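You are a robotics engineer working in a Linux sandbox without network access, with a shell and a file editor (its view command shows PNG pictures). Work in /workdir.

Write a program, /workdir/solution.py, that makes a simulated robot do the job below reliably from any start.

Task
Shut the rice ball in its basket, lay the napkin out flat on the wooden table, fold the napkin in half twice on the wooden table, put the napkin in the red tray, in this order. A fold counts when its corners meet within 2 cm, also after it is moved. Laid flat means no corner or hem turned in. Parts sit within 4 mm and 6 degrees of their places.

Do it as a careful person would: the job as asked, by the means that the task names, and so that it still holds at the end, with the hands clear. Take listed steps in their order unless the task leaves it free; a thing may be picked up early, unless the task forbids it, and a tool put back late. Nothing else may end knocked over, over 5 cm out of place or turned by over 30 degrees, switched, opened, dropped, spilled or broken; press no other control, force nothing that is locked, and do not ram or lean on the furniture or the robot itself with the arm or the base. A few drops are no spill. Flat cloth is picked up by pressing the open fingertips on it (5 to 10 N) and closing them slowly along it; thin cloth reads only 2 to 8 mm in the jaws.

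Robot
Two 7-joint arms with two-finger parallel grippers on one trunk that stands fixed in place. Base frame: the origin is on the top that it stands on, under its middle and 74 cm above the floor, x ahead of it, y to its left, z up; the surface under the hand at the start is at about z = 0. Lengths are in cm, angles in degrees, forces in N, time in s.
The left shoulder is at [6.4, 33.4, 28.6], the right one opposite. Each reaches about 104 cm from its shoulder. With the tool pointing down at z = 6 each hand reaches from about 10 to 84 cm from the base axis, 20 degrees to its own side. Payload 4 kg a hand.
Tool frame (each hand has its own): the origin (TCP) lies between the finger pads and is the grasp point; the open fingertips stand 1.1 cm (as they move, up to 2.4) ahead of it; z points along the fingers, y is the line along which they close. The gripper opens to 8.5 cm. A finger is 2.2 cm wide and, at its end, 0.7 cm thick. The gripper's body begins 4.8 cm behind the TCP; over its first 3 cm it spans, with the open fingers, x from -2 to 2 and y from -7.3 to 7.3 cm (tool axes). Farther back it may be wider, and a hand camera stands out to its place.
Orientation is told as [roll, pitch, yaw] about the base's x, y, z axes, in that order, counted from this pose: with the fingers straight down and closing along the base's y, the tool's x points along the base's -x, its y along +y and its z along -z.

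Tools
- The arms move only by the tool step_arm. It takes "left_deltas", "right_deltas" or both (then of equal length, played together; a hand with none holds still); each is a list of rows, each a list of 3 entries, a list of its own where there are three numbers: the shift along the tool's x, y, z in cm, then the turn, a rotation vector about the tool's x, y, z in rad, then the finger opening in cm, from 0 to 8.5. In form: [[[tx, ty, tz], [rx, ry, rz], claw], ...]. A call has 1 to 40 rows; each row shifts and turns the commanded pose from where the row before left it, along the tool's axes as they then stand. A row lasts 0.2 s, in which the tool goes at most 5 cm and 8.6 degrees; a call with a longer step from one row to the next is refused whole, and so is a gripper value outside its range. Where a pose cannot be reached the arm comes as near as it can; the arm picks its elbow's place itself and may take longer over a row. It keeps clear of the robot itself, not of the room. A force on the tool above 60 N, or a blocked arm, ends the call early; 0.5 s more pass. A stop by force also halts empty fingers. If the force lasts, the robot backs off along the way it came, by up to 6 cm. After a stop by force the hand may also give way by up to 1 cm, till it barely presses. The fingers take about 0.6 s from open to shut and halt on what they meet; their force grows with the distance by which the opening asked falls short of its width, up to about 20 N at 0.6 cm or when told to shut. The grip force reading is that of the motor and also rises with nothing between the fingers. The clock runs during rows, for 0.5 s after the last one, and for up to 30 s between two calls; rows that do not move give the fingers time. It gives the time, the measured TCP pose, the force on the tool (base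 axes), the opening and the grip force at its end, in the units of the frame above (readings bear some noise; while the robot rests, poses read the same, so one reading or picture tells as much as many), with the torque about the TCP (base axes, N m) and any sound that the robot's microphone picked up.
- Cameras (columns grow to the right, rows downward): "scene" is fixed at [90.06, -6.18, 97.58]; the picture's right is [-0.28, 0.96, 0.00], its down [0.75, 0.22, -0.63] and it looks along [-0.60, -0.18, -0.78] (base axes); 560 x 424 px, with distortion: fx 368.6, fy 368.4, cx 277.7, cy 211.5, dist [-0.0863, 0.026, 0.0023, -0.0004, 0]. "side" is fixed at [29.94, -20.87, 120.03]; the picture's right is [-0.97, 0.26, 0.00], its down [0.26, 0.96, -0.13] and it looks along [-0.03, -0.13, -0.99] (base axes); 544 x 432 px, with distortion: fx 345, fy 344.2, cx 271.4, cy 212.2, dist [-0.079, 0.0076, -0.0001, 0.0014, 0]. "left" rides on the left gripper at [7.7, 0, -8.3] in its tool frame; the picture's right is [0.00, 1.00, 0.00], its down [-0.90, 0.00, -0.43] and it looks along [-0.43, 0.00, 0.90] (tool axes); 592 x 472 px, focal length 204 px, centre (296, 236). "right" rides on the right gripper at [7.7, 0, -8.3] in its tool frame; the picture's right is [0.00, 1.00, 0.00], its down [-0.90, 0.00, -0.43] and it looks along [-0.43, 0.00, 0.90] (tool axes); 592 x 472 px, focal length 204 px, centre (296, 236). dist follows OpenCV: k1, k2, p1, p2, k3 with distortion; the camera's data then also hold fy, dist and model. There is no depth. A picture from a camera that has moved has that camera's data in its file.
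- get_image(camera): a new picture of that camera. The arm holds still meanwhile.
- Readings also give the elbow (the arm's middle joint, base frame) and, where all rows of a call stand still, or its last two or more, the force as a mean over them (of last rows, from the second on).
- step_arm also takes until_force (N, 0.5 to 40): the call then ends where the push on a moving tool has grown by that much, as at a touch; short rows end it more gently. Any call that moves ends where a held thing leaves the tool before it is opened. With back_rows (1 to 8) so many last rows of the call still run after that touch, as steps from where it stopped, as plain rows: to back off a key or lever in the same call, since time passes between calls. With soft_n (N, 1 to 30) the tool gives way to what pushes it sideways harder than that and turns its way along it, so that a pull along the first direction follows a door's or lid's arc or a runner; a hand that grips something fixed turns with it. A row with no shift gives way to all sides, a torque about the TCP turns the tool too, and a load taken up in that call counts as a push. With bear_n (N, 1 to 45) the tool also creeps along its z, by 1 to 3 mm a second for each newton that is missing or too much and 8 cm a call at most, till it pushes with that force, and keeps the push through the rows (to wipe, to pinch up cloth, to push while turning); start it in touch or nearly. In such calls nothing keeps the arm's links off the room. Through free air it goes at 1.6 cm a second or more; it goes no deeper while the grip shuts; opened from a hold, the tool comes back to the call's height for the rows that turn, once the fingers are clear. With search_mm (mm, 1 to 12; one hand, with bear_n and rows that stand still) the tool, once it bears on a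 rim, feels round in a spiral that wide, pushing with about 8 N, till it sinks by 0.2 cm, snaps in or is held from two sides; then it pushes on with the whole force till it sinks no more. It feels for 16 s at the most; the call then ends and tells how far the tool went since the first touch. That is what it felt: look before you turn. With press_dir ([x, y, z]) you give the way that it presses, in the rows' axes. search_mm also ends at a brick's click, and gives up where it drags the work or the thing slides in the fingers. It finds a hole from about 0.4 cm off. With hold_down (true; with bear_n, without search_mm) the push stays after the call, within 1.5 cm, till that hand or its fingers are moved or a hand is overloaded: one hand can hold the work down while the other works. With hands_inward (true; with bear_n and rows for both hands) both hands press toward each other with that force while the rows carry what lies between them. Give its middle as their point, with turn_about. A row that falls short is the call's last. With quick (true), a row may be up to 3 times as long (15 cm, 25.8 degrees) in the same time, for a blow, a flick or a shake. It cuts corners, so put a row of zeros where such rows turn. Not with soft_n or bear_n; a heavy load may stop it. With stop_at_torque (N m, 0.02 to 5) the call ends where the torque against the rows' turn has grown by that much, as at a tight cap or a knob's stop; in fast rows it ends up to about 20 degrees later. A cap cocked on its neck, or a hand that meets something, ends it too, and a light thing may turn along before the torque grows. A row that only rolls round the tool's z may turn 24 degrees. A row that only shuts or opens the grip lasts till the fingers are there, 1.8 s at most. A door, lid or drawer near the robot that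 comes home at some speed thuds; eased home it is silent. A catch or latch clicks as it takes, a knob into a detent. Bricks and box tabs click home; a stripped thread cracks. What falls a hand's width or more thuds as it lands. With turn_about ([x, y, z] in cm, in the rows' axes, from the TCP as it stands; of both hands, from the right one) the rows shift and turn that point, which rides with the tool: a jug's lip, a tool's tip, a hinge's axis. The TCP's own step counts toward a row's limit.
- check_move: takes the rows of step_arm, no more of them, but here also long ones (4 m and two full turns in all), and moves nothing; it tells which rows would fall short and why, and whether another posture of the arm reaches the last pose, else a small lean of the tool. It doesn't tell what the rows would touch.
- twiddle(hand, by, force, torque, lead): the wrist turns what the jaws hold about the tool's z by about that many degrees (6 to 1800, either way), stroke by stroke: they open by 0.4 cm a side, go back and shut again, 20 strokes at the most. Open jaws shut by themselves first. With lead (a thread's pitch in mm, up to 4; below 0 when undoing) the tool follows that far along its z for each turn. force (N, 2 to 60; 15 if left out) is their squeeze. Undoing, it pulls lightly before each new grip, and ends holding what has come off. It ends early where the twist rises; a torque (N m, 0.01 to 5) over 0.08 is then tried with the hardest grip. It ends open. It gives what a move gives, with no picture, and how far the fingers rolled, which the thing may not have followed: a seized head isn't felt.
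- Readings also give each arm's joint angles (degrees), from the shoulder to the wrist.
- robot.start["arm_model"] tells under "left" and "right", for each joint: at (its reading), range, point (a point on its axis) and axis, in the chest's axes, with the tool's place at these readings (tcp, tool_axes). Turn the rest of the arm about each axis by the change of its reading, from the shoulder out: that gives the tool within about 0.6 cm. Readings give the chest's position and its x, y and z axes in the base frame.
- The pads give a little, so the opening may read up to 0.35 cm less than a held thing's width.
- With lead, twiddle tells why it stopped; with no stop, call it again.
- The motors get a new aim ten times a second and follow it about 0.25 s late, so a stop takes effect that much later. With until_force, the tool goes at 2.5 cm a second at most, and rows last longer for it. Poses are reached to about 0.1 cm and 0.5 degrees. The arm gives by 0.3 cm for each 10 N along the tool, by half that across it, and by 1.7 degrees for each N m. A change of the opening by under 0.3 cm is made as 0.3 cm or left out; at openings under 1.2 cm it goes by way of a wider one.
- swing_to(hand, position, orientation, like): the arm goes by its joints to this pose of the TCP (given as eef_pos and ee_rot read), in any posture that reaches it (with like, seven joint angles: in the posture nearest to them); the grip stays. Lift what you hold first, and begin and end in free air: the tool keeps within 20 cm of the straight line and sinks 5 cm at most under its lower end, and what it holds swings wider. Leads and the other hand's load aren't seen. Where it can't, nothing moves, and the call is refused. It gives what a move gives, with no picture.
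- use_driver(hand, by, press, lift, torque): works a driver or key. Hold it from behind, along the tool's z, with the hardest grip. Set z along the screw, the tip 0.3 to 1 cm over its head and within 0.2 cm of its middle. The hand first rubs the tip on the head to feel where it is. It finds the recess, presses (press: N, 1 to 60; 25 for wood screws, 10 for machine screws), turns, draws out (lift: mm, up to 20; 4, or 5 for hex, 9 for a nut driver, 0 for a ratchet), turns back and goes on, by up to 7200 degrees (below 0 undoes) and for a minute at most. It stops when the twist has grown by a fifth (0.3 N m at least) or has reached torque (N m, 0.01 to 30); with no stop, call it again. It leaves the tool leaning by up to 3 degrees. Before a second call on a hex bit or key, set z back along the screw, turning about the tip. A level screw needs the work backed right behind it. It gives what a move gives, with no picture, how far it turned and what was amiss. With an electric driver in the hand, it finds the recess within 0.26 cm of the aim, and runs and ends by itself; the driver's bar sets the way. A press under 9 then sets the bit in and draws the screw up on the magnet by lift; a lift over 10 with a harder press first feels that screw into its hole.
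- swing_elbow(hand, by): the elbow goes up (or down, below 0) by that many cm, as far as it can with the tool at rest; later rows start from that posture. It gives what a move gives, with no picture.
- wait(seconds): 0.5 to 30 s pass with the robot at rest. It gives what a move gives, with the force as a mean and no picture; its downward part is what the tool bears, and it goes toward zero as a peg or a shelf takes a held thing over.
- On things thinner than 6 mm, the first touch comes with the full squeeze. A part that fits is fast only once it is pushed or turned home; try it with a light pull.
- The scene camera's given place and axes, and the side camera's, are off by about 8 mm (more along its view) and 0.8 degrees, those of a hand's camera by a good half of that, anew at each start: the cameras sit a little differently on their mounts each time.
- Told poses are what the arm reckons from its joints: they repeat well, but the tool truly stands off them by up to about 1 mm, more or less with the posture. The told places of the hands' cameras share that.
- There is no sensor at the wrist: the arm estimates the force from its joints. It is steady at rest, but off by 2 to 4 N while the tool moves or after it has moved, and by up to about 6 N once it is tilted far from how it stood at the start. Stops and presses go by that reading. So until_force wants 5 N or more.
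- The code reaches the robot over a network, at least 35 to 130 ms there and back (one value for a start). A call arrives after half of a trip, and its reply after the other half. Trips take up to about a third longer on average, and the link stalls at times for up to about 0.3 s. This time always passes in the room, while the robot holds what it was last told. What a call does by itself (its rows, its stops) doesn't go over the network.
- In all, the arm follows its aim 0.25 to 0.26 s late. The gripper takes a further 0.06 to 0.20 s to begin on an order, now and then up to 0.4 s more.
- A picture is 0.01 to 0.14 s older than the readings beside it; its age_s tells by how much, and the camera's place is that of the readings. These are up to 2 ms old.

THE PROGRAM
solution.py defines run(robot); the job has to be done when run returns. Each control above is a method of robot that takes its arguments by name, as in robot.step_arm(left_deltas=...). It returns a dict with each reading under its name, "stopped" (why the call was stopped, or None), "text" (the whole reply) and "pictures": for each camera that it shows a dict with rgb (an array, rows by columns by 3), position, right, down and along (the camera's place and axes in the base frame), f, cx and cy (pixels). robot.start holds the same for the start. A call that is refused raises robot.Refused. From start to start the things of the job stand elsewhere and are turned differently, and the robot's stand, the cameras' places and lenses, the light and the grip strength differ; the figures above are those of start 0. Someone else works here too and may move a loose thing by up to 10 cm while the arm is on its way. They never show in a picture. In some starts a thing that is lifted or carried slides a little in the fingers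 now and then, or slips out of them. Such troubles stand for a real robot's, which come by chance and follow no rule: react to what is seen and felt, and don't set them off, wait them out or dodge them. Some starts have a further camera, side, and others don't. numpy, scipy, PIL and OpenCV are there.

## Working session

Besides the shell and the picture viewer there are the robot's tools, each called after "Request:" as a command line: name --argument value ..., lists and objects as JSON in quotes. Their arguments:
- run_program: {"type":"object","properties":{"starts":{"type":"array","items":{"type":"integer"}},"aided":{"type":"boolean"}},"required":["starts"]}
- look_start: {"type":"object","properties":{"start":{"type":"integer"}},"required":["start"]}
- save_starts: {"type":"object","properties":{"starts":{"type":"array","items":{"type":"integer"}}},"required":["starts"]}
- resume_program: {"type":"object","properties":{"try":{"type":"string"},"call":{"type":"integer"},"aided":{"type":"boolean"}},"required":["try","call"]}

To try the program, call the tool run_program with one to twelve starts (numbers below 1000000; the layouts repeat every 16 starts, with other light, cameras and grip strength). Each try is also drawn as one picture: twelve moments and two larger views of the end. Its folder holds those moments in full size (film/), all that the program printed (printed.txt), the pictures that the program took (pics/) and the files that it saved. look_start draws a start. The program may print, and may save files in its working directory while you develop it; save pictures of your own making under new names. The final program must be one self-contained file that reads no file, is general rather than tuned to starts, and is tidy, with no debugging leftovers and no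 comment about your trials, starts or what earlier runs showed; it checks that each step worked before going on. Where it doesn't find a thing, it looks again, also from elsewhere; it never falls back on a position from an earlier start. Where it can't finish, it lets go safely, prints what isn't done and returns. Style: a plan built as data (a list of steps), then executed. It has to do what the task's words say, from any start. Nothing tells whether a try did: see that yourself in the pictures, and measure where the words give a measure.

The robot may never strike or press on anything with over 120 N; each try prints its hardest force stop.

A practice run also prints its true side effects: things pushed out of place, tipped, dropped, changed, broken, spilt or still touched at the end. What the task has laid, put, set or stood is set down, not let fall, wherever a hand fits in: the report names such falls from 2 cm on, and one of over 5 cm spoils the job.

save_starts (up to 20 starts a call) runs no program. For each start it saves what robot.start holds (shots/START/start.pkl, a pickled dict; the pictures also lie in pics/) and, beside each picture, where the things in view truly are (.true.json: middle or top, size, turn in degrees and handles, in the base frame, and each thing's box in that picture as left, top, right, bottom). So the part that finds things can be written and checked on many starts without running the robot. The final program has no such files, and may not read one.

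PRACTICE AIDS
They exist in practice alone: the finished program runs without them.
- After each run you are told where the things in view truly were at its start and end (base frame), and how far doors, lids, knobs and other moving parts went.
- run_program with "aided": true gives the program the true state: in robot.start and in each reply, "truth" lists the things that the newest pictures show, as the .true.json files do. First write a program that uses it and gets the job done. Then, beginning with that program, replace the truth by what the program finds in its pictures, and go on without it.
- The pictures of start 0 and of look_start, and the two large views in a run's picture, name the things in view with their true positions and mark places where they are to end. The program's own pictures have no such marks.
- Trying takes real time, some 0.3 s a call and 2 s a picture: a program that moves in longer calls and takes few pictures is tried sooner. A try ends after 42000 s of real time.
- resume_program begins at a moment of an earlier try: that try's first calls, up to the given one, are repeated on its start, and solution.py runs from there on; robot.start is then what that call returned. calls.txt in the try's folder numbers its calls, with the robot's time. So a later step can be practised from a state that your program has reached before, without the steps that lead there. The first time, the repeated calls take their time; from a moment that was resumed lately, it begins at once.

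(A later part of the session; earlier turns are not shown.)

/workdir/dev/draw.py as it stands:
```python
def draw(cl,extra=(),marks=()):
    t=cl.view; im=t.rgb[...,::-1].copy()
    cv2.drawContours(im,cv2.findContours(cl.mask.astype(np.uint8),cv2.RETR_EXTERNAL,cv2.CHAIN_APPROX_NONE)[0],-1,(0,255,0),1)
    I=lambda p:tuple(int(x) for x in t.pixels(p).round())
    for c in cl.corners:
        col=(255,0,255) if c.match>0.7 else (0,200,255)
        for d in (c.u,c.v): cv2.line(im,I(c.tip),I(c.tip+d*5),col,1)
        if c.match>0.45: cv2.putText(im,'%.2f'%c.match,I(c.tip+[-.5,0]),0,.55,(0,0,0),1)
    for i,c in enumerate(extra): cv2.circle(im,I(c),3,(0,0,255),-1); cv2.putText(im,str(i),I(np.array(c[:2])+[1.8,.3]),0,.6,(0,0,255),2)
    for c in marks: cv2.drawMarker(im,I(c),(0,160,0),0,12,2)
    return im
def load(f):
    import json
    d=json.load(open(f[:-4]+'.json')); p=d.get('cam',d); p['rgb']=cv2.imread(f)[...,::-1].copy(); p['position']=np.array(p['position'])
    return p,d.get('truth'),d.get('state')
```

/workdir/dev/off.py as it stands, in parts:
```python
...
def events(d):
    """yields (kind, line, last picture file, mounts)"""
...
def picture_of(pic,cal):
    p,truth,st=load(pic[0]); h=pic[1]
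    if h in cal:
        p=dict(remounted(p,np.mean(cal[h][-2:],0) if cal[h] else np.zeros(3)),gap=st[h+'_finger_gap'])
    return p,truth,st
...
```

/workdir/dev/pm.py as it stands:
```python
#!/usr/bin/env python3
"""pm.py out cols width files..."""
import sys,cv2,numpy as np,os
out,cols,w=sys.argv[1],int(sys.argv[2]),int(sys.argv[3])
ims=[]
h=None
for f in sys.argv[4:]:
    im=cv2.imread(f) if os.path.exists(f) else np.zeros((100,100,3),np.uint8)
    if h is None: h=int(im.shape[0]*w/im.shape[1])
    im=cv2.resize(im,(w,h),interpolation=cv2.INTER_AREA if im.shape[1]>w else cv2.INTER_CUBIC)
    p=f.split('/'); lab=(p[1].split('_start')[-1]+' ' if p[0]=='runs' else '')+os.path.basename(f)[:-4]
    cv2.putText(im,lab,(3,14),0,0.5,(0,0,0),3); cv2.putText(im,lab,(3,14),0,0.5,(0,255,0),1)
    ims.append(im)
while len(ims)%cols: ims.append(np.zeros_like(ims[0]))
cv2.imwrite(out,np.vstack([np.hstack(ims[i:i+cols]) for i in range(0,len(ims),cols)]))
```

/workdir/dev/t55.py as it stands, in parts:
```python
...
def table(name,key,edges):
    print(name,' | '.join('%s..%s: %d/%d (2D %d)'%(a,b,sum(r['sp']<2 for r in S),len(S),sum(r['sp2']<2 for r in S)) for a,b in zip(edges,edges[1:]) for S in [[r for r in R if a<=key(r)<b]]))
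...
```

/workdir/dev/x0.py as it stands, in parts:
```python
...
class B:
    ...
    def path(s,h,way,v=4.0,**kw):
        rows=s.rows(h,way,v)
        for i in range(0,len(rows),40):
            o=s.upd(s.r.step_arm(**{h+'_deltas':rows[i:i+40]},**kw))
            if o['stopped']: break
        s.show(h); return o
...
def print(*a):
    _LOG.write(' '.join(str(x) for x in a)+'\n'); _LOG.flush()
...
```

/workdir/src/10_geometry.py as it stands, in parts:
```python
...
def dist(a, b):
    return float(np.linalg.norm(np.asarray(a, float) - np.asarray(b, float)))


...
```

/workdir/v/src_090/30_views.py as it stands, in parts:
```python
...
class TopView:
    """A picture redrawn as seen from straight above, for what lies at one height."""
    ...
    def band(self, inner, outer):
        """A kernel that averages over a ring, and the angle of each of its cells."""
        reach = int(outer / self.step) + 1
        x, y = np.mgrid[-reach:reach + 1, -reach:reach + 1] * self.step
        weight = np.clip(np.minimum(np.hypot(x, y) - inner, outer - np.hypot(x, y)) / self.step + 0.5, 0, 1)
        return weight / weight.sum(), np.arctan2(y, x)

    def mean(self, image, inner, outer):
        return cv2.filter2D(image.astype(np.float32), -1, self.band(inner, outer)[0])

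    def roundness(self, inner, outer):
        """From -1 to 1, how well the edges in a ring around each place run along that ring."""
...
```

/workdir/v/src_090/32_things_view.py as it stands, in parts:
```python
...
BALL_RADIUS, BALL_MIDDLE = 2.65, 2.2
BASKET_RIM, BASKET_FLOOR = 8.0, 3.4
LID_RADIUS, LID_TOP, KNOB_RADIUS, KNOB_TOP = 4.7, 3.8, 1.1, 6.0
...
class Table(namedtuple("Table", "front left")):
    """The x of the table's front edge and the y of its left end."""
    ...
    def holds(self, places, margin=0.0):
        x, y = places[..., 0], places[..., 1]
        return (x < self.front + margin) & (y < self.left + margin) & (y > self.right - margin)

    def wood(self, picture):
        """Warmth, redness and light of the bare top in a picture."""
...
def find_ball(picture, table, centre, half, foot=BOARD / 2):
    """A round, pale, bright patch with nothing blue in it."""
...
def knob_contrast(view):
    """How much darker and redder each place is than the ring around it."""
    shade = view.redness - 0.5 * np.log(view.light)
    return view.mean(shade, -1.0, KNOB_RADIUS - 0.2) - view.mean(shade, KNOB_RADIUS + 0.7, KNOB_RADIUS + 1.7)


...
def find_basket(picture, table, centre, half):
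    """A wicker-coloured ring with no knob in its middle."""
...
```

Request:
run_program --starts '[300,301,302,303,304,305,306,307,308,309,310,311]'

```text
start 300: the program ran to its end; ended at 739 s after 360 calls; force stops 0; side effects: none; picture: runs/091_start300/film.png
truly, at the start (base frame, cm): rice basket middle [50.1, -47.3, 4.0], turned -20.0 degrees; sticky rice ball middle [38.7, -60.2, 2.9], turned 66.0 degrees; woven lid middle [41.2, -76.9, 3.6], turned 2.0 degrees; napkin middle [16.5, -79.9, 1.7], its own corners [[21.2, -77.9, 0.1], [23.5, -87.3, 1.8], [14.1, -89.0, 0.1], [4.7, -68.6, 0.4]], 31% lying open; wooden table top [16.5, -22.5, 0.0], turned -90.0 degrees; rice tray top [38.4, 3.4, 0.4], turned 89.0 degrees; red tray middle [38.4, 3.4, 1.0], turned 89.0 degrees; rice board middle [46.2, -66.9, 0.5], turned 96.0 degrees
truly, at the end (base frame, cm): rice basket middle [50.4, -47.3, 4.0], turned -18.0 degrees; sticky rice ball middle [51.2, -47.2, 5.6], turned 63.0 degrees; woven lid middle [50.4, -47.1, 7.6], turned 4.0 degrees; napkin middle [38.7, 3.0, 0.7], its own corners [[47.1, 11.9, 0.5], [47.1, 11.9, 0.8], [46.9, 11.1, 0.5], [47.2, 11.2, 0.5]], 26% lying open; wooden table top [16.5, -22.5, 0.0], turned -90.0 degrees; rice tray top [38.1, 3.2, 0.4], turned 89.0 degrees; red tray middle [38.1, 3.2, 1.0], turned 89.0 degrees; rice board middle [46.2, -66.9, 0.5], turned 96.0 degrees
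Not yet: put the lid on the basket.
Not yet: lay the napkin out flat.
The job is done.

start 301: the program ran to its end; ended at 538 s after 278 calls; force stops 0; side effects: none; picture: runs/091_start301/film.png
truly, at the start (base frame, cm): rice basket middle [44.1, -49.5, 4.0], turned 44.0 degrees; sticky rice ball middle [35.6, -70.7, 2.2], turned 14.0 degrees; woven lid middle [48.5, -80.7, 3.7], turned -70.0 degrees; napkin middle [17.0, -73.2, 1.7], its own corners [[20.6, -71.5, 0.1], [27.1, -75.1, 1.2], [15.2, -84.8, 0.1], [4.3, -62.5, 0.1]], 33% lying open; wooden table top [16.5, -22.5, 0.0], turned -90.0 degrees; rice tray top [35.5, 1.9, 0.4], turned 100.0 degrees; rice board middle [45.5, -70.0, 0.5], turned 90.0 degrees; red tray middle [35.5, 1.9, 1.0], turned 100.0 degrees
truly, at the end (base frame, cm): rice basket middle [44.0, -49.5, 4.0], turned 44.0 degrees; sticky rice ball middle [44.2, -49.7, 5.6], turned 10.0 degrees; woven lid middle [43.9, -49.5, 7.6], turned -69.0 degrees; napkin middle [36.0, 2.0, 0.6], its own corners [[42.1, 12.3, 1.0], [42.8, 12.0, 0.5], [42.5, 12.1, 0.5], [42.4, 11.8, 1.0]], 26% lying open; wooden table top [16.5, -22.5, 0.0], turned -90.0 degrees; rice tray top [35.3, 1.9, 0.4], turned 101.0 degrees; red tray middle [35.3, 1.9, 1.0], turned 101.0 degrees; rice board middle [45.4, -70.0, 0.5], turned 90.0 degrees
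Not yet: lay the napkin out flat.
The job is done.

start 302: the program ran to its end; ended at 1593 s after 787 calls; force stops 0; side effects: rice tray was pushed out of place; picture: runs/091_start302/film.png
truly, at the start (base frame, cm): rice basket middle [44.6, -47.0, 4.0], turned -78.0 degrees; sticky rice ball middle [39.0, -59.2, 2.2], turned 13.0 degrees; woven lid middle [41.6, -77.0, 3.8], turned -23.0 degrees; napkin middle [15.9, -76.6, 1.7], its own corners [[21.6, -75.3, 0.9], [22.4, -84.8, 1.0], [11.9, -87.3, 0.1], [10.2, -61.2, 0.1]], 34% lying open; wooden table top [16.5, -22.5, 0.0], turned -90.0 degrees; rice tray top [36.5, 2.0, 0.4], turned 79.0 degrees; red tray middle [36.5, 2.0, 1.0], turned 79.0 degrees; rice board middle [47.3, -70.3, 0.5], turned 86.0 degrees
truly, at the end (base frame, cm): rice basket middle [44.6, -46.9, 4.0], turned -78.0 degrees; sticky rice ball middle [44.8, -47.0, 5.6], turned 10.0 degrees; woven lid middle [44.7, -46.9, 7.6], turned -43.0 degrees; napkin middle [36.7, 18.8, 1.4], its own corners [[20.1, 36.8, 0.5], [37.0, 13.6, 2.4], [52.2, 20.9, 2.4], [34.8, 14.1, 1.0]], 40% lying open; wooden table top [16.5, -22.5, 0.0], turned -90.0 degrees; rice tray top [37.3, 27.4, 0.4], turned 90.0 degrees; red tray middle [37.3, 27.4, 1.0], turned 90.0 degrees; rice board middle [47.3, -70.3, 0.5], turned 86.0 degrees
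Not yet: put the lid on the basket.
Not yet: lay the napkin out flat.
Not yet: lay the napkin out flat.
Not yet: lay the napkin out flat.
Not yet: check both folds.
Not yet: lay the napkin out flat.
Not yet: lay the napkin out flat.
Not yet: lay the napkin out flat.
Not yet: fold the napkin in half.
Not yet: lay the napkin out flat.
Not yet: lay the napkin out flat.
Not yet: lay the napkin out flat.
Not yet: lay the napkin out flat.
Not yet: fold the napkin in half.
Not done (the napkin is not to be seen): lay the napkin out flat; see that the corners that will go under lie flat; fold the napkin in half; slide the napkin's end over the table's edge; fold the napkin in half again; check both folds; turn the napkin's open side to the front; slide that side over the table's edge; bring the tray; put the napkin in the tray; slide the tray back.

start 303: the program ran to its end; ended at 769 s after 389 calls; force stops 0; side effects: none; picture: runs/091_start303/film.png
truly, at the start (base frame, cm): rice basket middle [50.4, -50.7, 4.0], turned 79.0 degrees; sticky rice ball middle [34.5, -63.5, 3.2], turned -32.0 degrees; woven lid middle [35.6, -81.6, 3.6], turned -128.0 degrees; napkin middle [12.5, -75.2, 1.7], its own corners [[17.6, -72.9, 0.1], [19.5, -83.6, 1.8], [6.5, -83.6, 0.1], [2.0, -63.6, 0.2]], 32% lying open; wooden table top [16.5, -22.5, 0.0], turned -90.0 degrees; rice tray top [38.1, 1.3, 0.4], turned 91.0 degrees; red tray middle [38.1, 1.3, 1.0], turned 91.0 degrees; rice board middle [41.0, -71.1, 0.5], turned 103.0 degrees
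truly, at the end (base frame, cm): rice basket middle [50.4, -50.7, 4.0], turned 79.0 degrees; sticky rice ball middle [50.4, -50.8, 5.6], turned -32.0 degrees; woven lid middle [50.4, -50.6, 7.6], turned -135.0 degrees; napkin middle [38.4, 1.2, 0.6], its own corners [[46.0, 10.3, 0.9], [46.3, 10.0, 1.3], [46.7, 10.0, 0.5], [46.6, 9.7, 1.1]], 26% lying open; wooden table top [16.5, -22.5, 0.0], turned -90.0 degrees; rice tray top [37.8, 0.9, 0.4], turned 91.0 degrees; red tray middle [37.8, 0.9, 1.0], turned 91.0 degrees; rice board middle [41.0, -71.1, 0.5], turned 103.0 degrees
Not yet: put the lid on the basket.
Not yet: put the lid on the basket.
Not yet: lay the napkin out flat.
The job is done.

start 304: the program ran to its end; ended at 763 s after 377 calls; force stops 0; side effects: none; picture: runs/091_start304/film.png
truly, at the start (base frame, cm): rice basket middle [42.8, -52.2, 4.0], turned 108.0 degrees; sticky rice ball middle [53.8, -67.6, 2.8], turned 100.0 degrees; woven lid middle [36.8, -77.9, 3.7], turned -43.0 degrees; napkin middle [16.2, -72.6, 1.8], its own corners [[19.8, -67.7, 0.1], [25.6, -76.9, 1.8], [16.2, -82.4, 0.1], [0.8, -65.4, 0.2]], 35% lying open; wooden table top [16.5, -22.5, 0.0], turned -90.0 degrees; rice tray top [35.7, 5.5, 0.4], turned 95.0 degrees; red tray middle [35.7, 5.5, 1.0], turned 95.0 degrees; rice board middle [45.1, -74.0, 0.5], turned 78.0 degrees
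truly, at the end (base frame, cm): rice basket middle [43.0, -52.3, 4.0], turned 108.0 degrees; sticky rice ball middle [42.1, -52.3, 5.6], turned 101.0 degrees; woven lid middle [42.9, -52.3, 7.6], turned -54.0 degrees; napkin middle [36.2, 6.6, 0.6], its own corners [[43.8, 15.5, 0.8], [44.0, 15.8, 0.6], [43.9, 16.0, 0.6], [43.6, 16.0, 0.5]], 26% lying open; wooden table top [16.5, -22.5, 0.0], turned -90.0 degrees; rice tray top [35.5, 5.9, 0.4], turned 95.0 degrees; red tray middle [35.5, 5.9, 1.0], turned 95.0 degrees
Not yet: put the lid on the basket.
Not yet: lay the napkin out flat.
Not yet: lay the napkin out flat.
Not yet: lay the napkin out flat.
The job is done.

start 305: the program ran to its end; ended at 630 s after 308 calls; force stops 0; side effects: none; picture: runs/091_start305/film.png
truly, at the start (base frame, cm): rice basket middle [45.5, -45.8, 4.0], turned -148.0 degrees; sticky rice ball middle [55.3, -66.9, 2.2], turned -6.0 degrees; woven lid middle [43.1, -77.4, 3.6], turned -57.0 degrees; napkin middle [18.8, -71.6, 1.8], its own corners [[21.5, -67.8, 0.1], [28.7, -72.0, 2.2], [21.7, -83.9, 0.1], [6.1, -66.1, 0.1]], 37% lying open; wooden table top [16.5, -17.5, 0.0], turned -90.0 degrees; rice tray top [38.3, 9.1, 0.4], turned 78.0 degrees; red tray middle [38.3, 9.1, 1.0], turned 78.0 degrees; rice board middle [47.2, -65.7, 0.5], turned 82.0 degrees
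truly, at the end (base frame, cm): rice basket middle [46.1, -45.7, 4.0], turned -146.0 degrees; sticky rice ball middle [46.2, -45.8, 5.6], turned -6.0 degrees; woven lid middle [46.2, -45.8, 7.6], turned -57.0 degrees; napkin middle [38.6, 10.0, 0.6], its own corners [[49.4, 15.4, 0.7], [49.4, 16.1, 0.5], [48.4, 16.2, 0.7], [48.4, 16.3, 0.5]], 26% lying open; wooden table top [16.5, -17.5, 0.0], turned -90.0 degrees; rice tray top [38.1, 9.6, 0.4], turned 77.0 degrees; red tray middle [38.1, 9.6, 1.0], turned 77.0 degrees; rice board middle [47.2, -65.7, 0.5], turned 82.0 degrees
Not yet: lay the napkin out flat.
The job is done.

start 306: the program ran to its end; ended at 853 s after 421 calls; force stops 0; side effects: none; picture: runs/091_start306/film.png
truly, at the start (base frame, cm): rice basket middle [43.6, -55.7, 4.0], turned 107.0 degrees; sticky rice ball middle [36.9, -66.2, 2.2], turned 1.0 degrees; woven lid middle [37.5, -85.1, 3.6], turned 150.0 degrees; napkin middle [15.5, -86.2, 1.7], its own corners [[20.6, -82.9, 0.1], [25.5, -90.4, 0.8], [16.0, -95.5, 0.1], [3.2, -81.4, 0.1]], 33% lying open; wooden table top [16.5, -27.5, 0.0], turned -90.0 degrees; rice tray top [37.8, -6.6, 0.4], turned 113.0 degrees; red tray middle [37.8, -6.6, 1.0], turned 113.0 degrees; rice board middle [45.8, -77.3, 0.5], turned 90.0 degrees
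truly, at the end (base frame, cm): rice basket middle [43.6, -55.7, 4.0], turned 107.0 degrees; sticky rice ball middle [43.5, -55.5, 5.6], turned 1.0 degrees; woven lid middle [43.7, -55.8, 7.6], turned 150.0 degrees; napkin middle [38.6, -7.6, 0.8], its own corners [[42.9, 3.9, 0.7], [42.5, 3.9, 0.8], [42.0, 3.3, 0.6], [42.6, 3.3, 0.7]], 26% lying open; wooden table top [16.5, -27.5, 0.0], turned -90.0 degrees; rice tray top [37.6, -7.0, 0.4], turned 113.0 degrees; red tray middle [37.6, -7.0, 1.0], turned 113.0 degrees
Not yet: lay the napkin out flat.
Not yet: lay the napkin out flat.
Not yet: lay the napkin out flat.
The job is done.

start 307: the program ran to its end; ended at 537 s after 268 calls; force stops 0; side effects: none; picture: runs/091_start307/film.png
truly, at the start (base frame, cm): rice basket middle [45.6, -49.8, 4.0], turned -93.0 degrees; sticky rice ball middle [44.6, -64.0, 3.2], turned -109.0 degrees; woven lid middle [38.7, -77.8, 3.9], turned 124.0 degrees; napkin middle [20.2, -77.7, 1.7], its own corners [[24.9, -76.5, 0.1], [29.3, -81.7, 1.8], [21.9, -93.3, 0.1], [5.9, -72.1, 0.1]], 34% lying open; wooden table top [16.5, -22.5, 0.0], turned -90.0 degrees; rice tray top [35.6, 5.2, 0.4], turned 79.0 degrees; rice board middle [41.5, -69.5, 0.5], turned 90.0 degrees; red tray middle [35.6, 5.2, 1.0], turned 79.0 degrees
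truly, at the end (base frame, cm): rice basket middle [45.6, -49.8, 4.0], turned -93.0 degrees; sticky rice ball middle [45.8, -49.7, 5.6], turned -111.0 degrees; woven lid middle [45.6, -49.7, 7.6], turned 121.0 degrees; napkin middle [36.2, 5.7, 0.6], its own corners [[45.9, 12.2, 0.5], [46.1, 12.9, 0.6], [45.9, 12.5, 1.2], [45.9, 12.4, 0.5]], 26% lying open; wooden table top [16.5, -22.5, 0.0], turned -90.0 degrees; rice tray top [35.2, 5.6, 0.4], turned 79.0 degrees; red tray middle [35.2, 5.6, 1.0], turned 79.0 degrees; rice board middle [41.5, -69.5, 0.5], turned 90.0 degrees
The job is done.

start 308: the program ran to its end; ended at 503 s after 349 calls; force stops 0; side effects: none; picture: runs/091_start308/film.png
truly, at the start (base frame, cm): rice basket middle [45.1, -48.1, 4.0], turned -150.0 degrees; sticky rice ball middle [50.7, -67.6, 3.2], turned 161.0 degrees; woven lid middle [36.2, -75.2, 3.6], turned -65.0 degrees; napkin middle [14.9, -74.9, 1.8], its own corners [[19.9, -73.4, 0.1], [23.1, -81.4, 1.1], [11.8, -81.0, 0.1], [7.8, -62.1, 0.1]], 28% lying open; wooden table top [16.5, -22.5, 0.0], turned -90.0 degrees; rice tray top [36.0, -0.3, 0.4], turned 78.0 degrees; red tray middle [36.0, -0.3, 1.0], turned 78.0 degrees; rice board middle [46.0, -71.7, 0.5], turned 74.0 degrees
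truly, at the end (base frame, cm): rice basket middle [45.1, -48.1, 4.0], turned -150.0 degrees; sticky rice ball middle [41.5, -86.8, 2.2], turned 154.0 degrees; woven lid middle [36.2, -75.2, 3.6], turned -65.0 degrees; napkin middle [14.9, -74.9, 1.8], its own corners [[19.9, -73.4, 0.1], [23.1, -81.4, 1.1], [11.8, -81.0, 0.1], [7.8, -62.1, 0.1]], 28% lying open; wooden table top [16.5, -22.5, 0.0], turned -90.0 degrees; rice tray top [36.0, -0.3, 0.4], turned 78.0 degrees; red tray middle [36.0, -0.3, 1.0], turned 78.0 degrees; rice board middle [46.0, -71.7, 0.5], turned 74.0 degrees
Not yet: put the rice ball in the basket.
Not yet: put the rice ball in the basket.
Not yet: put the rice ball in the basket.
Not yet: put the rice ball in the basket.
Not yet: put the rice ball in the basket.
Not yet: put the rice ball in the basket.
Not done (no try is left): put the rice ball in the basket; put the lid on the basket; see that the tray is empty; slide the tray aside; lay the napkin out flat; see that the corners that will go under lie flat; fold the napkin in half; slide the napkin's end over the table's edge; fold the napkin in half again; check both folds; turn the napkin's open side to the front; slide that side over the table's edge; bring the tray; put the napkin in the tray.

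start 309: the program ran to its end; ended at 687 s after 339 calls; force stops 0; side effects: none; picture: runs/091_start309/film.png
truly, at the start (base frame, cm): rice basket middle [50.1, -52.0, 4.0], turned 79.0 degrees; sticky rice ball middle [44.7, -42.6, 2.2], turned 94.0 degrees; woven lid middle [44.7, -75.7, 4.0], turned -74.0 degrees; napkin middle [19.8, -77.2, 1.8], its own corners [[23.5, -72.8, 0.1], [30.3, -80.8, 1.0], [21.9, -85.2, 0.1], [5.3, -68.8, 0.1]], 34% lying open; wooden table top [16.5, -22.5, 0.0], turned -90.0 degrees; rice tray top [33.1, 2.3, 0.4], turned 67.0 degrees; red tray middle [33.1, 2.3, 1.0], turned 67.0 degrees; rice board middle [43.1, -69.9, 0.5], turned 85.0 degrees
truly, at the end (base frame, cm): rice basket middle [50.0, -52.1, 4.0], turned 79.0 degrees; sticky rice ball middle [49.8, -52.2, 5.6], turned 96.0 degrees; woven lid middle [49.9, -52.2, 7.6], turned -74.0 degrees; napkin middle [33.8, 2.1, 0.6], its own corners [[44.6, 6.2, 0.5], [45.1, 6.5, 0.5], [45.1, 6.9, 0.7], [44.6, 6.6, 1.2]], 26% lying open; wooden table top [16.5, -22.5, 0.0], turned -90.0 degrees; rice tray top [33.0, 2.5, 0.4], turned 67.0 degrees; red tray middle [33.0, 2.5, 1.0], turned 67.0 degrees; rice board middle [43.1, -70.0, 0.5], turned 85.0 degrees
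The job is done.

start 310: the program ran to its end; ended at 975 s after 473 calls; force stops 0; side effects: none; picture: runs/091_start310/film.png
truly, at the start (base frame, cm): rice basket middle [46.8, -57.5, 4.0], turned 9.0 degrees; sticky rice ball middle [45.7, -91.1, 2.7], turned 2.0 degrees; woven lid middle [34.7, -87.6, 3.5], turned 172.0 degrees; napkin middle [17.7, -86.9, 1.8], its own corners [[21.8, -85.5, 0.1], [27.7, -91.3, 1.3], [16.7, -94.3, 0.1], [7.3, -73.9, 0.1]], 34% lying open; wooden table top [16.5, -27.5, 0.0], turned -90.0 degrees; rice tray top [37.0, -2.8, 0.4], turned 107.0 degrees; red tray middle [37.0, -2.8, 1.0], turned 107.0 degrees
truly, at the end (base frame, cm): rice basket middle [47.0, -57.5, 4.0], turned 10.0 degrees; sticky rice ball middle [46.5, -56.7, 5.6], turned 1.0 degrees; woven lid middle [46.9, -57.6, 7.6], turned 173.0 degrees; napkin middle [37.0, -2.8, 0.7], its own corners [[42.5, 8.1, 0.5], [42.4, 7.9, 0.6], [41.7, 7.9, 0.8], [43.3, 7.2, 0.5]], 26% lying open; wooden table top [16.5, -27.5, 0.0], turned -90.0 degrees; rice tray top [36.9, -2.8, 0.4], turned 107.0 degrees; red tray middle [36.9, -2.8, 1.0], turned 107.0 degrees
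Not yet: lay the napkin out flat.
Not yet: lay the napkin out flat.
Not yet: lay the napkin out flat.
Not yet: lay the napkin out flat.
Not yet: lay the napkin out flat.
Not yet: lay the napkin out flat.
Not yet: lay the napkin out flat.
Not yet: lay the napkin out flat.
The job is done.

start 311: the program ran to its end; ended at 603 s after 309 calls; force stops 0; side effects: none; picture: runs/091_start311/film.png
truly, at the start (base frame, cm): rice basket middle [46.9, -50.3, 4.0], turned -159.0 degrees; sticky rice ball middle [43.5, -64.8, 3.2], turned -84.0 degrees; woven lid middle [37.4, -82.7, 3.6], turned 156.0 degrees; napkin middle [11.8, -75.6, 1.5], its own corners [[15.7, -74.7, 0.1], [19.5, -83.1, 0.9], [7.5, -87.1, 0.1], [5.0, -62.4, 0.1]], 31% lying open; wooden table top [16.5, -22.5, 0.0], turned -90.0 degrees; rice tray top [33.0, 5.8, 0.4], turned 71.0 degrees; red tray middle [33.0, 5.8, 1.0], turned 71.0 degrees; salad leaflet middle [11.1, -119.0, 13.3], turned 90.0 degrees
truly, at the end (base frame, cm): rice basket middle [46.9, -50.2, 4.0], turned -159.0 degrees; sticky rice ball middle [46.9, -49.9, 5.6], turned -87.0 degrees; woven lid middle [46.8, -50.2, 7.6], turned 155.0 degrees; napkin middle [33.1, 5.1, 0.7], its own corners [[43.4, 11.4, 0.5], [43.2, 11.4, 0.6], [43.6, 9.8, 0.5], [43.7, 9.9, 0.7]], 26% lying open; wooden table top [16.5, -22.5, 0.0], turned -90.0 degrees; rice tray top [32.9, 5.7, 0.4], turned 71.0 degrees; red tray middle [32.9, 5.7, 1.0], turned 71.0 degrees; rice board middle [44.2, -72.9, 0.5], turned 76.0 degrees
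The job is done.
```

```bash
cd /workdir; ls runs/091_start308 runs/091_start308/pics | head -20; head -c 600 runs/091_start308/calls.txt; grep -c "STEP shut_basket False" runs/08[5689]_*/log.txt runs/090*/log.txt | grep -v ":0"; grep -c "STEP put_ball_in_basket False" runs/0[789]*/log.txt | grep -v ":0"
```

```text
runs/091_start308:
calls.txt
film
film.png
pics
printed.txt
solution.py

runs/091_start308/pics:
000_left.json
000_left.png
000_right.json
000_right.png
000_scene.json
000_scene.png
000_side.json
000_side.png
002_left.json
002_left.png
004_left.json
1 3.5 s step_arm
2 3.6 s get_image
3 4.8 s step_arm
4 5.0 s get_image
5 8.4 s step_arm
6 8.5 s get_image
7 9.9 s step_arm
8 10.0 s get_image
9 16.7 s swing_to
10 17.5 s step_arm
11 17.6 s get_image
12 19.7 s step_arm
13 19.9 s get_image
14 22.5 s step_arm
15 22.6 s get_image
16 24.5 s step_arm
17 24.6 s get_image
18 28.0 s step_arm
19 28.1 s get_image
20 30.9 s step_arm
21 31.1 s get_image
22 38.1 s swing_to
23 39.0 s step_arm
24 39.1 s get_image
25 41.8 s step_arm
26 41.9 s get_image
27 44.4 s step_arm
28 44.5 s get_image
29 48.9 s step_arm
30 50.1 s step_arm
31 51.2 s wait
32 52.2 s step_armruns/085_start220/log.txt:1
runs/085_start224/log.txt:1
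runs/086_start231/log.txt:2
runs/071_start168/log.txt:2
```

View /workdir/runs/091_start308/film.png

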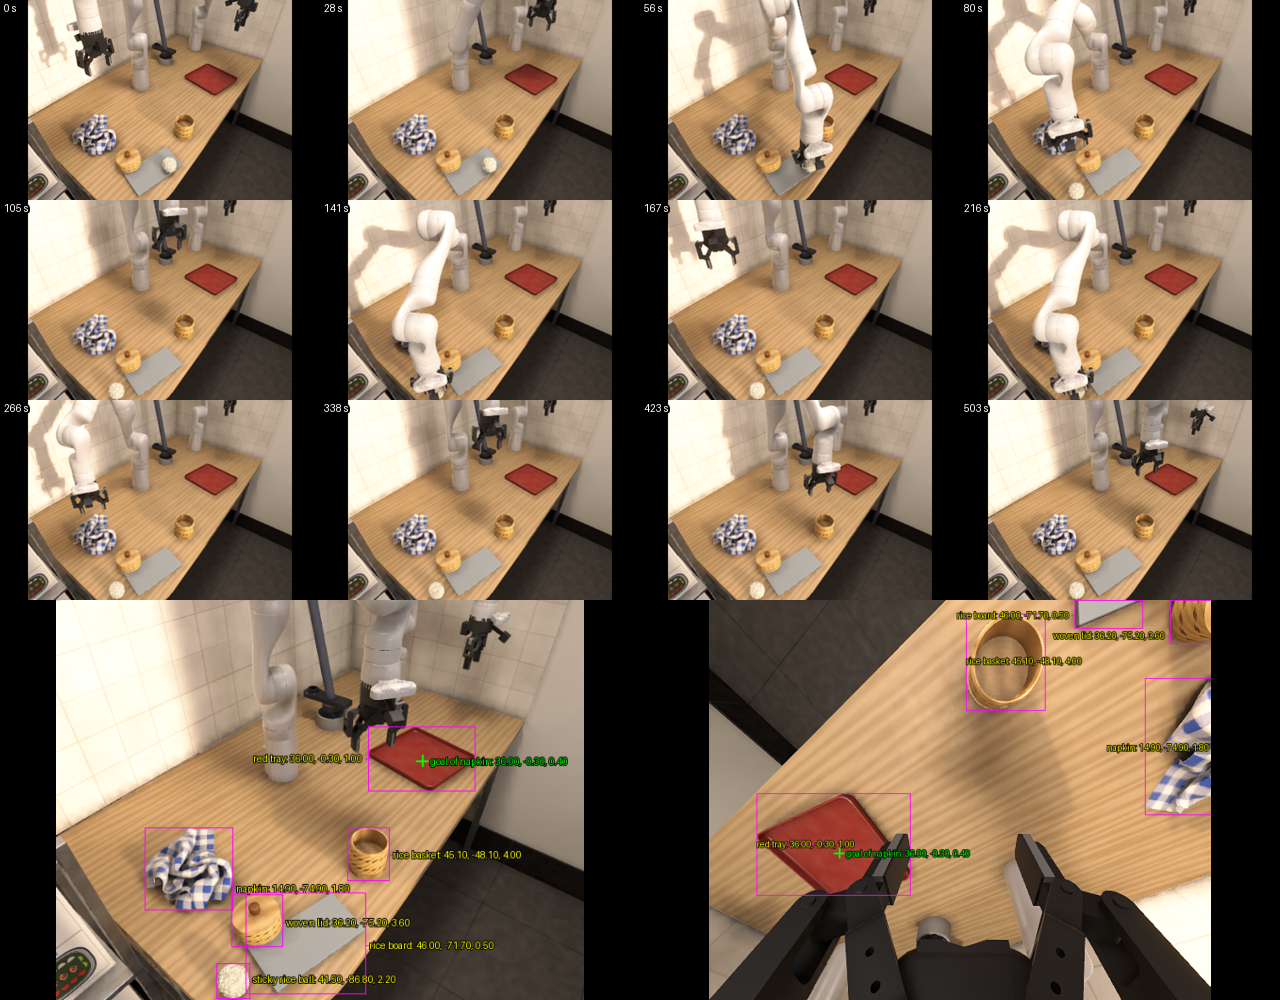

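```bash
cd /workdir && awk '{printf "%s:%s ", $1, substr($4,1,3)}' runs/091_start308/calls.txt | cut -c1-900; echo; cat runs/091_start308/pics/028_right.json | tr -d '\n ' | cut -c1-500; echo; cat > dev/t72.py <<'E'
exec(open('/workdir/dev/off.py').read())
def pic(d,n,gap=7.5):
    f=glob.glob('runs/%s/pics/%03d_*.png'%(d,n))[0]; j=json.load(open(f[:-4]+'.json'))
    p={k:(np.array(v) if isinstance(v,list) else v) for k,v in j.items()}; p['rgb']=cv2.imread(f)[...,::-1].copy(); p['gap']=gap; return p
def nums(d): return sorted(int(f.split('/')[-1][:3]) for f in glob.glob('runs/%s/pics/*_[lr][ei]*.png'%d))
if __name__=='__main__':
  d='091_start308'; T=Table(56.35,47)
  for n in nums(d):
    if 25<n<130:
        p=pic(d,n)
        if p['position'][2]<30: print(n,np.round(p['position'],1),np.round(T.wood(p),2),find_ball(p,T,np.array([41.5,-86.8]),6.),find_ball(p,T,np.array([41.5,-86.8]),13.))
E
python3 dev/t72.py
```

```text
1:ste 2:get 3:ste 4:get 5:ste 6:get 7:ste 8:get 9:swi 10:ste 11:get 12:ste 13:get 14:ste 15:get 16:ste 17:get 18:ste 19:get 20:ste 21:get 22:swi 23:ste 24:get 25:ste 26:get 27:ste 28:get 29:ste 30:ste 31:wai 32:ste 33:wai 34:ste 35:wai 36:ste 37:wai 38:ste 39:ste 40:get 41:ste 42:get 43:ste 44:ste 45:ste 46:ste 47:ste 48:ste 49:get 50:ste 51:get 52:ste 53:get 54:ste 55:get 56:ste 57:get 58:ste 59:get 60:ste 61:get 62:ste 63:get 64:ste 65:get 66:swi 67:ste 68:get 69:ste 70:get 71:swi 72:ste 73:get 74:swi 75:ste 76:get 77:ste 78:get 79:swi 80:ste 81:get 82:ste 83:get 84:ste 85:get 86:ste 87:ste 88:wai 89:ste 90:wai 91:ste 92:wai 93:ste 94:wai 95:ste 96:ste 97:get 98:ste 99:get 100:ste 101:ste 102:ste 103:ste 104:ste 105:ste 106:get 107:ste 108:get 109:ste 110:get 111:ste 112:get 113:ste 114:get 115:ste 116:get 117:ste 118:get 119:ste 120:get 121:ste 122:get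 123:swi 124:ste 125:get 126:ste 


31 [ 50.7 -67.6  24.1] [  0.56   0.23 159.4 ] None None
34 [ 57.  -72.2  23.3] [  0.54   0.22 172.89] None None
49 [ 43.4 -85.3  27. ] [  0.5    0.21 179.84] None None
51 [ 42.  -86.5  26.9] [  0.5    0.21 182.2 ] None None
60 [ 41.5 -86.8  27.1] [  0.52   0.21 168.12] [ 41.22943269 -86.86107066] [ 41.22943269 -86.86107066]
62 [ 37.6 -78.3  27.1] [  0.53   0.22 163.84] [ 41.09654145 -86.52114384] [ 41.09654145 -86.52114384]
67 [ 43.2 -85.4  27. ] [  0.53   0.21 161.94] [ 41.22751125 -86.83814577] [ 41.22751125 -86.83814577]
69 [ 38.1 -77.9  27.1] [  0.53   0.22 157.66] [ 41.1723741  -86.66286889] [ 41.1723741  -86.66286889]
74 [ 32.5 -76.2  26.9] [  0.53   0.22 175.68] None None
79 [ 44.9 -48.1  27. ] [  0.54   0.22 150.56] None None
83 [  8.7 -79.1  24. ] [  0.57   0.23 157.06] None None
85 [ 21.4 -76.7  24. ] [  0.53   0.22 166.05] None None
95 [25.7 -7.4 24. ] [  0.55   0.22 150.23] None None
101 [ 41.6 -86.8  24.1] [  0.52   0.21 163.05] [ 41.2257151  -86.87693672] [ 41.2257151  -86.87693672]
103 [ 47.9 -91.3  23.3] [  0.52   0.21 162.73] [ 41.49189027 -87.01262048] [ 41.49189027 -87.01262048]
117 [ 43.2 -85.2  27. ] [  0.51   0.21 173.35] None None
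119 [ 41.9 -86.5  27. ] [  0.5    0.21 169.67] None None
128 [ 41.6 -86.8  27. ] [  0.52   0.21 152.59] [ 41.25196825 -86.74739746] [ 41.25196825 -86.74739746]cat: runs/091_start308/pics/028_right.json: No such file or directory
```

```bash
cd /workdir && cat > dev/t73.py <<'E'
__name__='x'; exec(open('/workdir/dev/t72.py').read())
d='091_start308'; T=Table(56.35,47)
for n in nums(d):
    if 10<n<56:
        p=pic(d,n,8.5 if n<40 else 5.2); c=p['position'][:2]
        print(n,np.round(p['position'],1),'basket',find_basket(p,T,c,28. if p['position'][2]>35 else 13.))
E
python3 dev/t73.py; ls runs/091_start308/pics | grep png | sed -n 8,24p | tr '\n' ' '
```

```text
13 [40.  17.9 45.9] basket [31.13859089 -9.77250573]
15 [ 35.9 -44.2  44.1] basket [ 44.76761136 -47.80090146]
18 [ 44.9 -48.   27. ] basket [ 44.98114829 -47.72825519]
20 [ 35.8 -44.2  44. ] basket [ 44.7416433  -47.81431466]
23 [ 36.  -10.   43.9] basket [27.97944214 -6.75863079]
25 [25.7 -7.4 24. ] basket [27.01043138 -5.88886594]
29 [ 42.9 -78.1  44. ] basket [ 44.50042572 -53.00527966]
31 [ 50.7 -67.6  24.1] basket [ 39.98246728 -73.26636459]
34 [ 57.  -72.2  23.3] basket None
49 [ 43.4 -85.3  27. ] basket [ 41.89162978 -86.46531882]
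51 [ 42.  -86.5  26.9] basket [ 41.51134856 -86.82063523]
009_right.png 013_left.png 015_right.png 018_right.png 020_right.png 023_right.png 025_right.png 029_right.png 031_right.png 034_right.png 049_right.png 051_right.png 060_right.png 062_right.png 064_right.png 067_right.png 069_right.png 
```

```bash
cd /workdir && P=runs/091_start308/pics; python3 dev/pm.py v/a.png 3 480 $P/015_right.png $P/020_right.png $P/025_right.png $P/029_right.png $P/049_right.png $P/051_right.png
```

```text
(no output)
```

View /workdir/v/a.png

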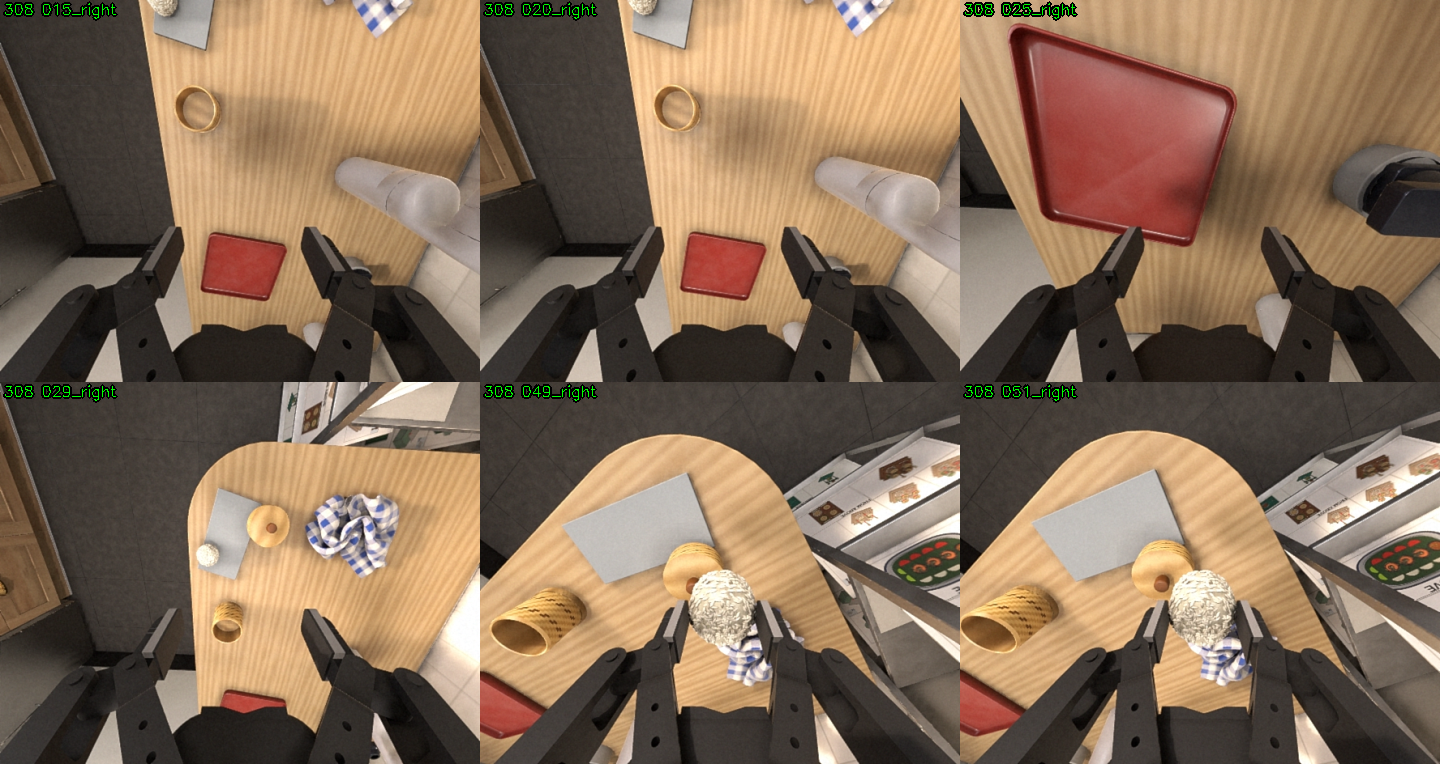

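```bash
cd /workdir && nproc && cat > dev/things_data.py <<'E'
"""collect right-camera pictures of the ball/lid phase with truth -> v/things.pkl (paths only)"""
exec(open('/workdir/dev/off.py').read())
import pickle
out=[]
for d in sorted(glob.glob('runs/0[6789]*_start*')):
    if not os.path.exists(d+'/log.txt') or 'STEP put_ball' not in open(d+'/log.txt').read(): continue
    on=False
    for l,pic,cal in events(d):
        if l.startswith('STEP look_about'): on=True
        if l.startswith('STEP shut_basket True'): break
        if on and ' pic right' in l and os.path.exists(pic[0]): out.append((pic,{k:list(v) for k,v in cal.items()}))
pickle.dump(out,open('v/things.pkl','wb')); print(len(out),len({p[0][0].split('/')[1] for p in out}))
E
python3 dev/things_data.py; for s in 300 302 303 304; do python3 - $s <<'E'
__name__='x'; exec(open('/workdir/dev/t72.py').read())
d='091_start'+sys.argv[1]; print(d,' '.join('%d(%.0f,%.0f,%.0f)'%(n,*pic(d,n)['position']) for n in nums(d) if 13<n<125))
E
done
```

```text
2
1382 107
091_start300 15(36,-44,44) 18(50,-47,27) 20(39,-60,24) 23(47,-60,23) 39(50,-47,27) 48(50,-47,27) 51(36,-44,44) 53(40,-70,26) 56(41,-77,26) 58(48,-80,23) 66(41,-77,26) 68(40,-83,26) 70(47,-87,23) 77(50,-47,27) 84(50,-47,29) 87(40,-2,38) 97(39,21,38) 99(36,-44,46) 101(43,-78,38) 107(36,-10,46) 112(18,-74,38)
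091_start302 15(36,-44,44) 18(45,-47,27) 20(39,-59,24) 22(39,-67,23) 37(45,-47,27) 46(45,-47,27) 48(36,-44,44) 51(36,-10,44) 55(43,-78,44) 57(42,-77,26) 60(49,-80,23) 62(41,-77,26) 64(37,-81,26) 67(42,-87,23) 73(44,-53,27) 76(45,-47,27) 83(45,-47,29) 86(39,-4,38) 96(39,21,38) 98(36,-44,46) 100(37,-10,46) 105(43,-78,38) 107(18,-74,38) 122(33,-12,30) 124(36,-15,21)
091_start303 15(36,-44,44) 18(50,-50,27) 20(34,-63,24) 23(41,-67,23) 35(50,-50,27) 44(50,-51,27) 46(36,-44,44) 49(43,-78,44) 51(35,-82,26) 53(40,-88,23) 60(46,-65,27) 66(35,-82,26) 68(38,-70,26) 71(39,-67,26) 73(35,-73,23) 79(35,-73,26) 82(43,-78,44) 84(18,-74,44) 87(36,-67,27) 89(36,-44,44) 91(50,-50,27) 97(39,-66,26) 100(35,-73,23) 106(51,-50,27) 113(50,-50,29) 115(40,-5,38)
091_start304 15(36,-43,44) 18(43,-52,27) 20(36,-43,44) 23(44,-77,44) 25(54,-67,24) 28(62,-68,23) 43(43,-52,27) 51(43,-52,27) 54(37,-78,26) 56(36,-86,23) 65(36,-78,26) 67(34,-78,26) 69(33,-85,23) 76(43,-52,27) 83(43,-52,29) 86(38,0,38) 96(39,21,38) 98(36,-43,46) 101(44,-77,38) 103(21,-71,38) 105(14,-73,38) 119(33,-12,30) 121(28,-13,21)
```

```bash
cd /workdir && cat > dev/t74.py <<'E'
__name__='x'; exec(open('/workdir/dev/t72.py').read())
import pickle
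def sectors(view, inner, outer, n):
    slopes = np.array([np.gradient(layer, view.step) for layer in (np.log(view.light), view.warmth)])
    xx, yy, xy = ((slopes[:, i] * slopes[:, k]).sum(0) for i, k in ((0, 0), (1, 1), (0, 1)))
    weight, angle = view.band(inner, outer)
    power = (xx + yy + 0.05) / np.maximum(view.seen, 1e-6)
    a,b=((xx - yy) / power).astype(np.float32),(2*xy/power).astype(np.float32)
    out=[]
    for k in range(n):
        w=weight*(np.floor(angle/(2*np.pi)*n)%n==k); w=w/w.sum()
        out.append(cv2.filter2D(a, -1, w * np.cos(2 * angle)) + cv2.filter2D(b, -1, w * np.sin(2 * angle)))
    return np.array(out)
def basket_maps(picture, table, centre, half):
    view = TopView(picture, centre, half, BASKET_RIM)
    knob = cv2.dilate(knob_contrast(TopView(picture, centre, half, KNOB_TOP)) *
                      (view.mean(view.warmth, 2.6, 3.4) < view.mean(view.warmth, -1.0, 2.0) + 0.1), np.ones((15, 15)))
    warm = view.mean(view.warmth, 3.3, 3.9) > table.wood(picture)[0] - 0.05
    return view, sectors(view,3.5,4.1,6), (table.holds(view.grid, 1.0) & warm & (knob < 0.15))
def ball_maps(picture, table, centre, half, foot=.5):
    view = TopView(picture, centre, half, foot + BALL_MIDDLE + 0.6)
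    warmth, _, light = table.wood(picture)
    pale = (abs(view.warmth - warmth + 0.38) < 0.24) & (view.light > 0.6 * light)
    fits = table.holds(view.grid, 2.0) & (view.mean(pale, -1.0, BALL_RADIUS - 0.6) > 0.8)
    return view, sectors(view,BALL_RADIUS - 0.25, BALL_RADIUS + 0.25,6), fits
def lid_maps(picture, table, centre, half, foot=.5):
    knobs = TopView(picture, centre, half, foot + KNOB_TOP - 0.3)
    discs = TopView(picture, centre, half, foot + LID_TOP)
    disc = cv2.dilate(discs.roundness(LID_RADIUS - 0.25, LID_RADIUS + 0.25), np.ones((13, 13)))
    warm = knobs.mean(knobs.warmth, -1.0, 3.0) > table.wood(picture)[0] - 0.25
    fits = table.holds(knobs.grid, 1.0) & warm & (disc > 0.25) & (knob_contrast(knobs) > 0.15)
    return knobs, sectors(knobs,KNOB_RADIUS - 0.2, KNOB_RADIUS + 0.2,6), fits
def data():
    for pc,cal in pickle.load(open('v/things.pkl','rb')):
        p,truth,st=picture_of(pc,cal); tb=truth['wooden table']['top']
        yield pc[0][5:-10],p,Table(tb[0]+39.85,tb[1]+69.5),{k:np.array(truth[n]['centre']) for k,n in (('basket','rice basket'),('ball','sticky rice ball'),('lid','woven lid')) if n in truth}
    for n in nums('091_start308'):
        if 13<n<130: yield '091_start308/%d'%n,pic('091_start308',n),Table(56.35,47),dict(basket=np.array([45.1,-48.1,4]),lid=np.array([36.2,-75.2,3.6]),ball=np.array([50.7,-67.6,3.2] if n<55 else [41.5,-86.8,2.2]))
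if sys.argv[1:]==['run']:
  R=[]
  for name,p,T,tr in data():
    c=p['position'][:2]; far=p['position'][2]>35
    for k,f in (('basket',basket_maps),('ball',ball_maps),('lid',lid_maps)):
        if k not in tr: continue
        view,S,ok=f(p,T,c,28. if far else 13.)
        d=np.linalg.norm(view.grid-tr[k][:2],axis=-1); Ss=np.sort(S,0)
        sc=[S.mean(0),Ss[:3].mean(0),Ss[:2].mean(0),Ss[0]]
        R.append((name,k,far,dist(c,tr[k][:2]),tr[k][2],[float((s*ok*(d<1.2)).max()) for s in sc],[float((s*ok*(d>2.5)).max()) for s in sc],tr.get('lid',[0,0,0])[2]))
  pickle.dump(R,open('v/things_scores.pkl','wb'))
E
time python3 dev/t74.py run
```

```text
real	7m33.943s
user	7m32.699s
sys	0m6.003s
```

```bash
cd /workdir && cat > dev/t75.py <<'E'
import pickle,numpy as np
R=pickle.load(open('v/things_scores.pkl','rb'))
np.set_printoptions(precision=2,suppress=True,linewidth=200)
for k in ('basket','ball','lid'):
    ok=lambda r: r[1]==k and (r[7]<5 if k!='ball' else r[4]<3.5)
    for lab,sel in (('close<2',lambda r:not r[2] and r[3]<2),('close2-10',lambda r:not r[2] and 2<r[3]<10),('far<15',lambda r:r[2] and r[3]<15),('far15-28',lambda r:r[2] and 15<r[3]<28)):
        X=np.array([r[5] for r in R if ok(r) and sel(r)])
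        if len(X): print(k,'TRUE',lab,len(X),'min',X.min(0),'p3',np.percentile(X,3,axis=0),'med',np.median(X,0))
    for far in (False,True):
        Y=[r for r in R if r[1]==k and r[2]==far and (k!='lid' or r[4]<5) and (k!='ball' or r[4]<3.5)]; X=np.array([r[6] for r in Y])
        print(k,'FALSE','far' if far else 'close',len(X),'max',X.max(0),'p99',np.percentile(X,99,axis=0),'p90',np.percentile(X,90,axis=0),[Y[i][0] for i in X.argmax(0)[[0,1,2]]])
E
python3 dev/t75.py
```

```text
basket TRUE close<2 323 min [0.73 0.64 0.61 0.55] p3 [0.8  0.76 0.75 0.73] med [0.86 0.83 0.82 0.81]
basket TRUE close2-10 21 min [ 0.41  0.1   0.07 -0.  ] p3 [0.57 0.36 0.27 0.1 ] med [0.8  0.76 0.76 0.76]
basket TRUE far<15 134 min [0.73 0.66 0.62 0.56] p3 [0.74 0.69 0.67 0.66] med [0.81 0.77 0.76 0.75]
basket TRUE far15-28 172 min [ 0. -0. -0. -0.] p3 [0.46 0.27 0.2  0.01] med [0.77 0.73 0.72 0.71]
basket FALSE close 1051 max [0.58 0.54 0.53 0.5 ] p99 [0.5  0.38 0.34 0.31] p90 [0.33 0.19 0.16 0.15] ['086_start227/p049', '088_start246/p022', '088_start246/p022']
basket FALSE far 361 max [0.67 0.58 0.58 0.58] p99 [0.66 0.57 0.55 0.54] p90 [0.62 0.53 0.5  0.48] ['075_start192/p019', '075_start192/p019', '075_start192/p019']
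ball TRUE close<2 114 min [-0. -0. -0. -0.] p3 [0.51 0.41 0.38 0.37] med [0.61 0.55 0.53 0.51]
ball TRUE close2-10 116 min [0. 0. 0. 0.] p3 [0.39 0.24 0.21 0.19] med [0.5  0.39 0.36 0.34]
ball TRUE far<15 79 min [0.44 0.32 0.27 0.23] p3 [0.46 0.36 0.29 0.27] med [0.6  0.54 0.52 0.49]
ball TRUE far15-28 90 min [ 0. -0. -0. -0.] p3 [-0. -0. -0. -0.] med [0.24 0.   0.   0.  ]
ball FALSE close 354 max [0.32 0.2  0.18 0.14] p99 [0.3  0.19 0.15 0.12] p90 [0.27 0.11 0.07 0.04] ['075_start193/p023', '075_start193/p023', '086_start233/p019']
ball FALSE far 273 max [0.44 0.33 0.29 0.27] p99 [0.41 0.27 0.26 0.24] p90 [0.34 0.19 0.16 0.13] ['069_start148/p019', '086_start228/p022', '086_start228/p022']
lid TRUE close<2 120 min [0.61 0.48 0.42 0.34] p3 [0.68 0.58 0.53 0.49] med [0.79 0.75 0.72 0.71]
lid TRUE close2-10 135 min [0.45 0.12 0.05 0.  ] p3 [0.56 0.4  0.33 0.25] med [0.76 0.71 0.69 0.68]
lid TRUE far<15 75 min [0.66 0.53 0.5  0.49] p3 [0.71 0.65 0.62 0.59] med [0.8  0.75 0.74 0.72]
lid TRUE far15-28 37 min [0.51 0.31 0.27 0.24] p3 [0.59 0.47 0.43 0.38] med [0.68 0.61 0.58 0.55]
lid FALSE close 830 max [0.48 0.3  0.22 0.21] p99 [0.38 0.22 0.18 0.17] p90 [0.3  0.09 0.05 0.03] ['086_start228/p038', '086_start228/p038', '075_start191/p016']
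lid FALSE far 359 max [0.48 0.36 0.33 0.26] p99 [0.4  0.27 0.2  0.16] p90 [0.31 0.1  0.05 0.03] ['086_start229/p042', '075_start187/p022', '075_start187/p022']
```

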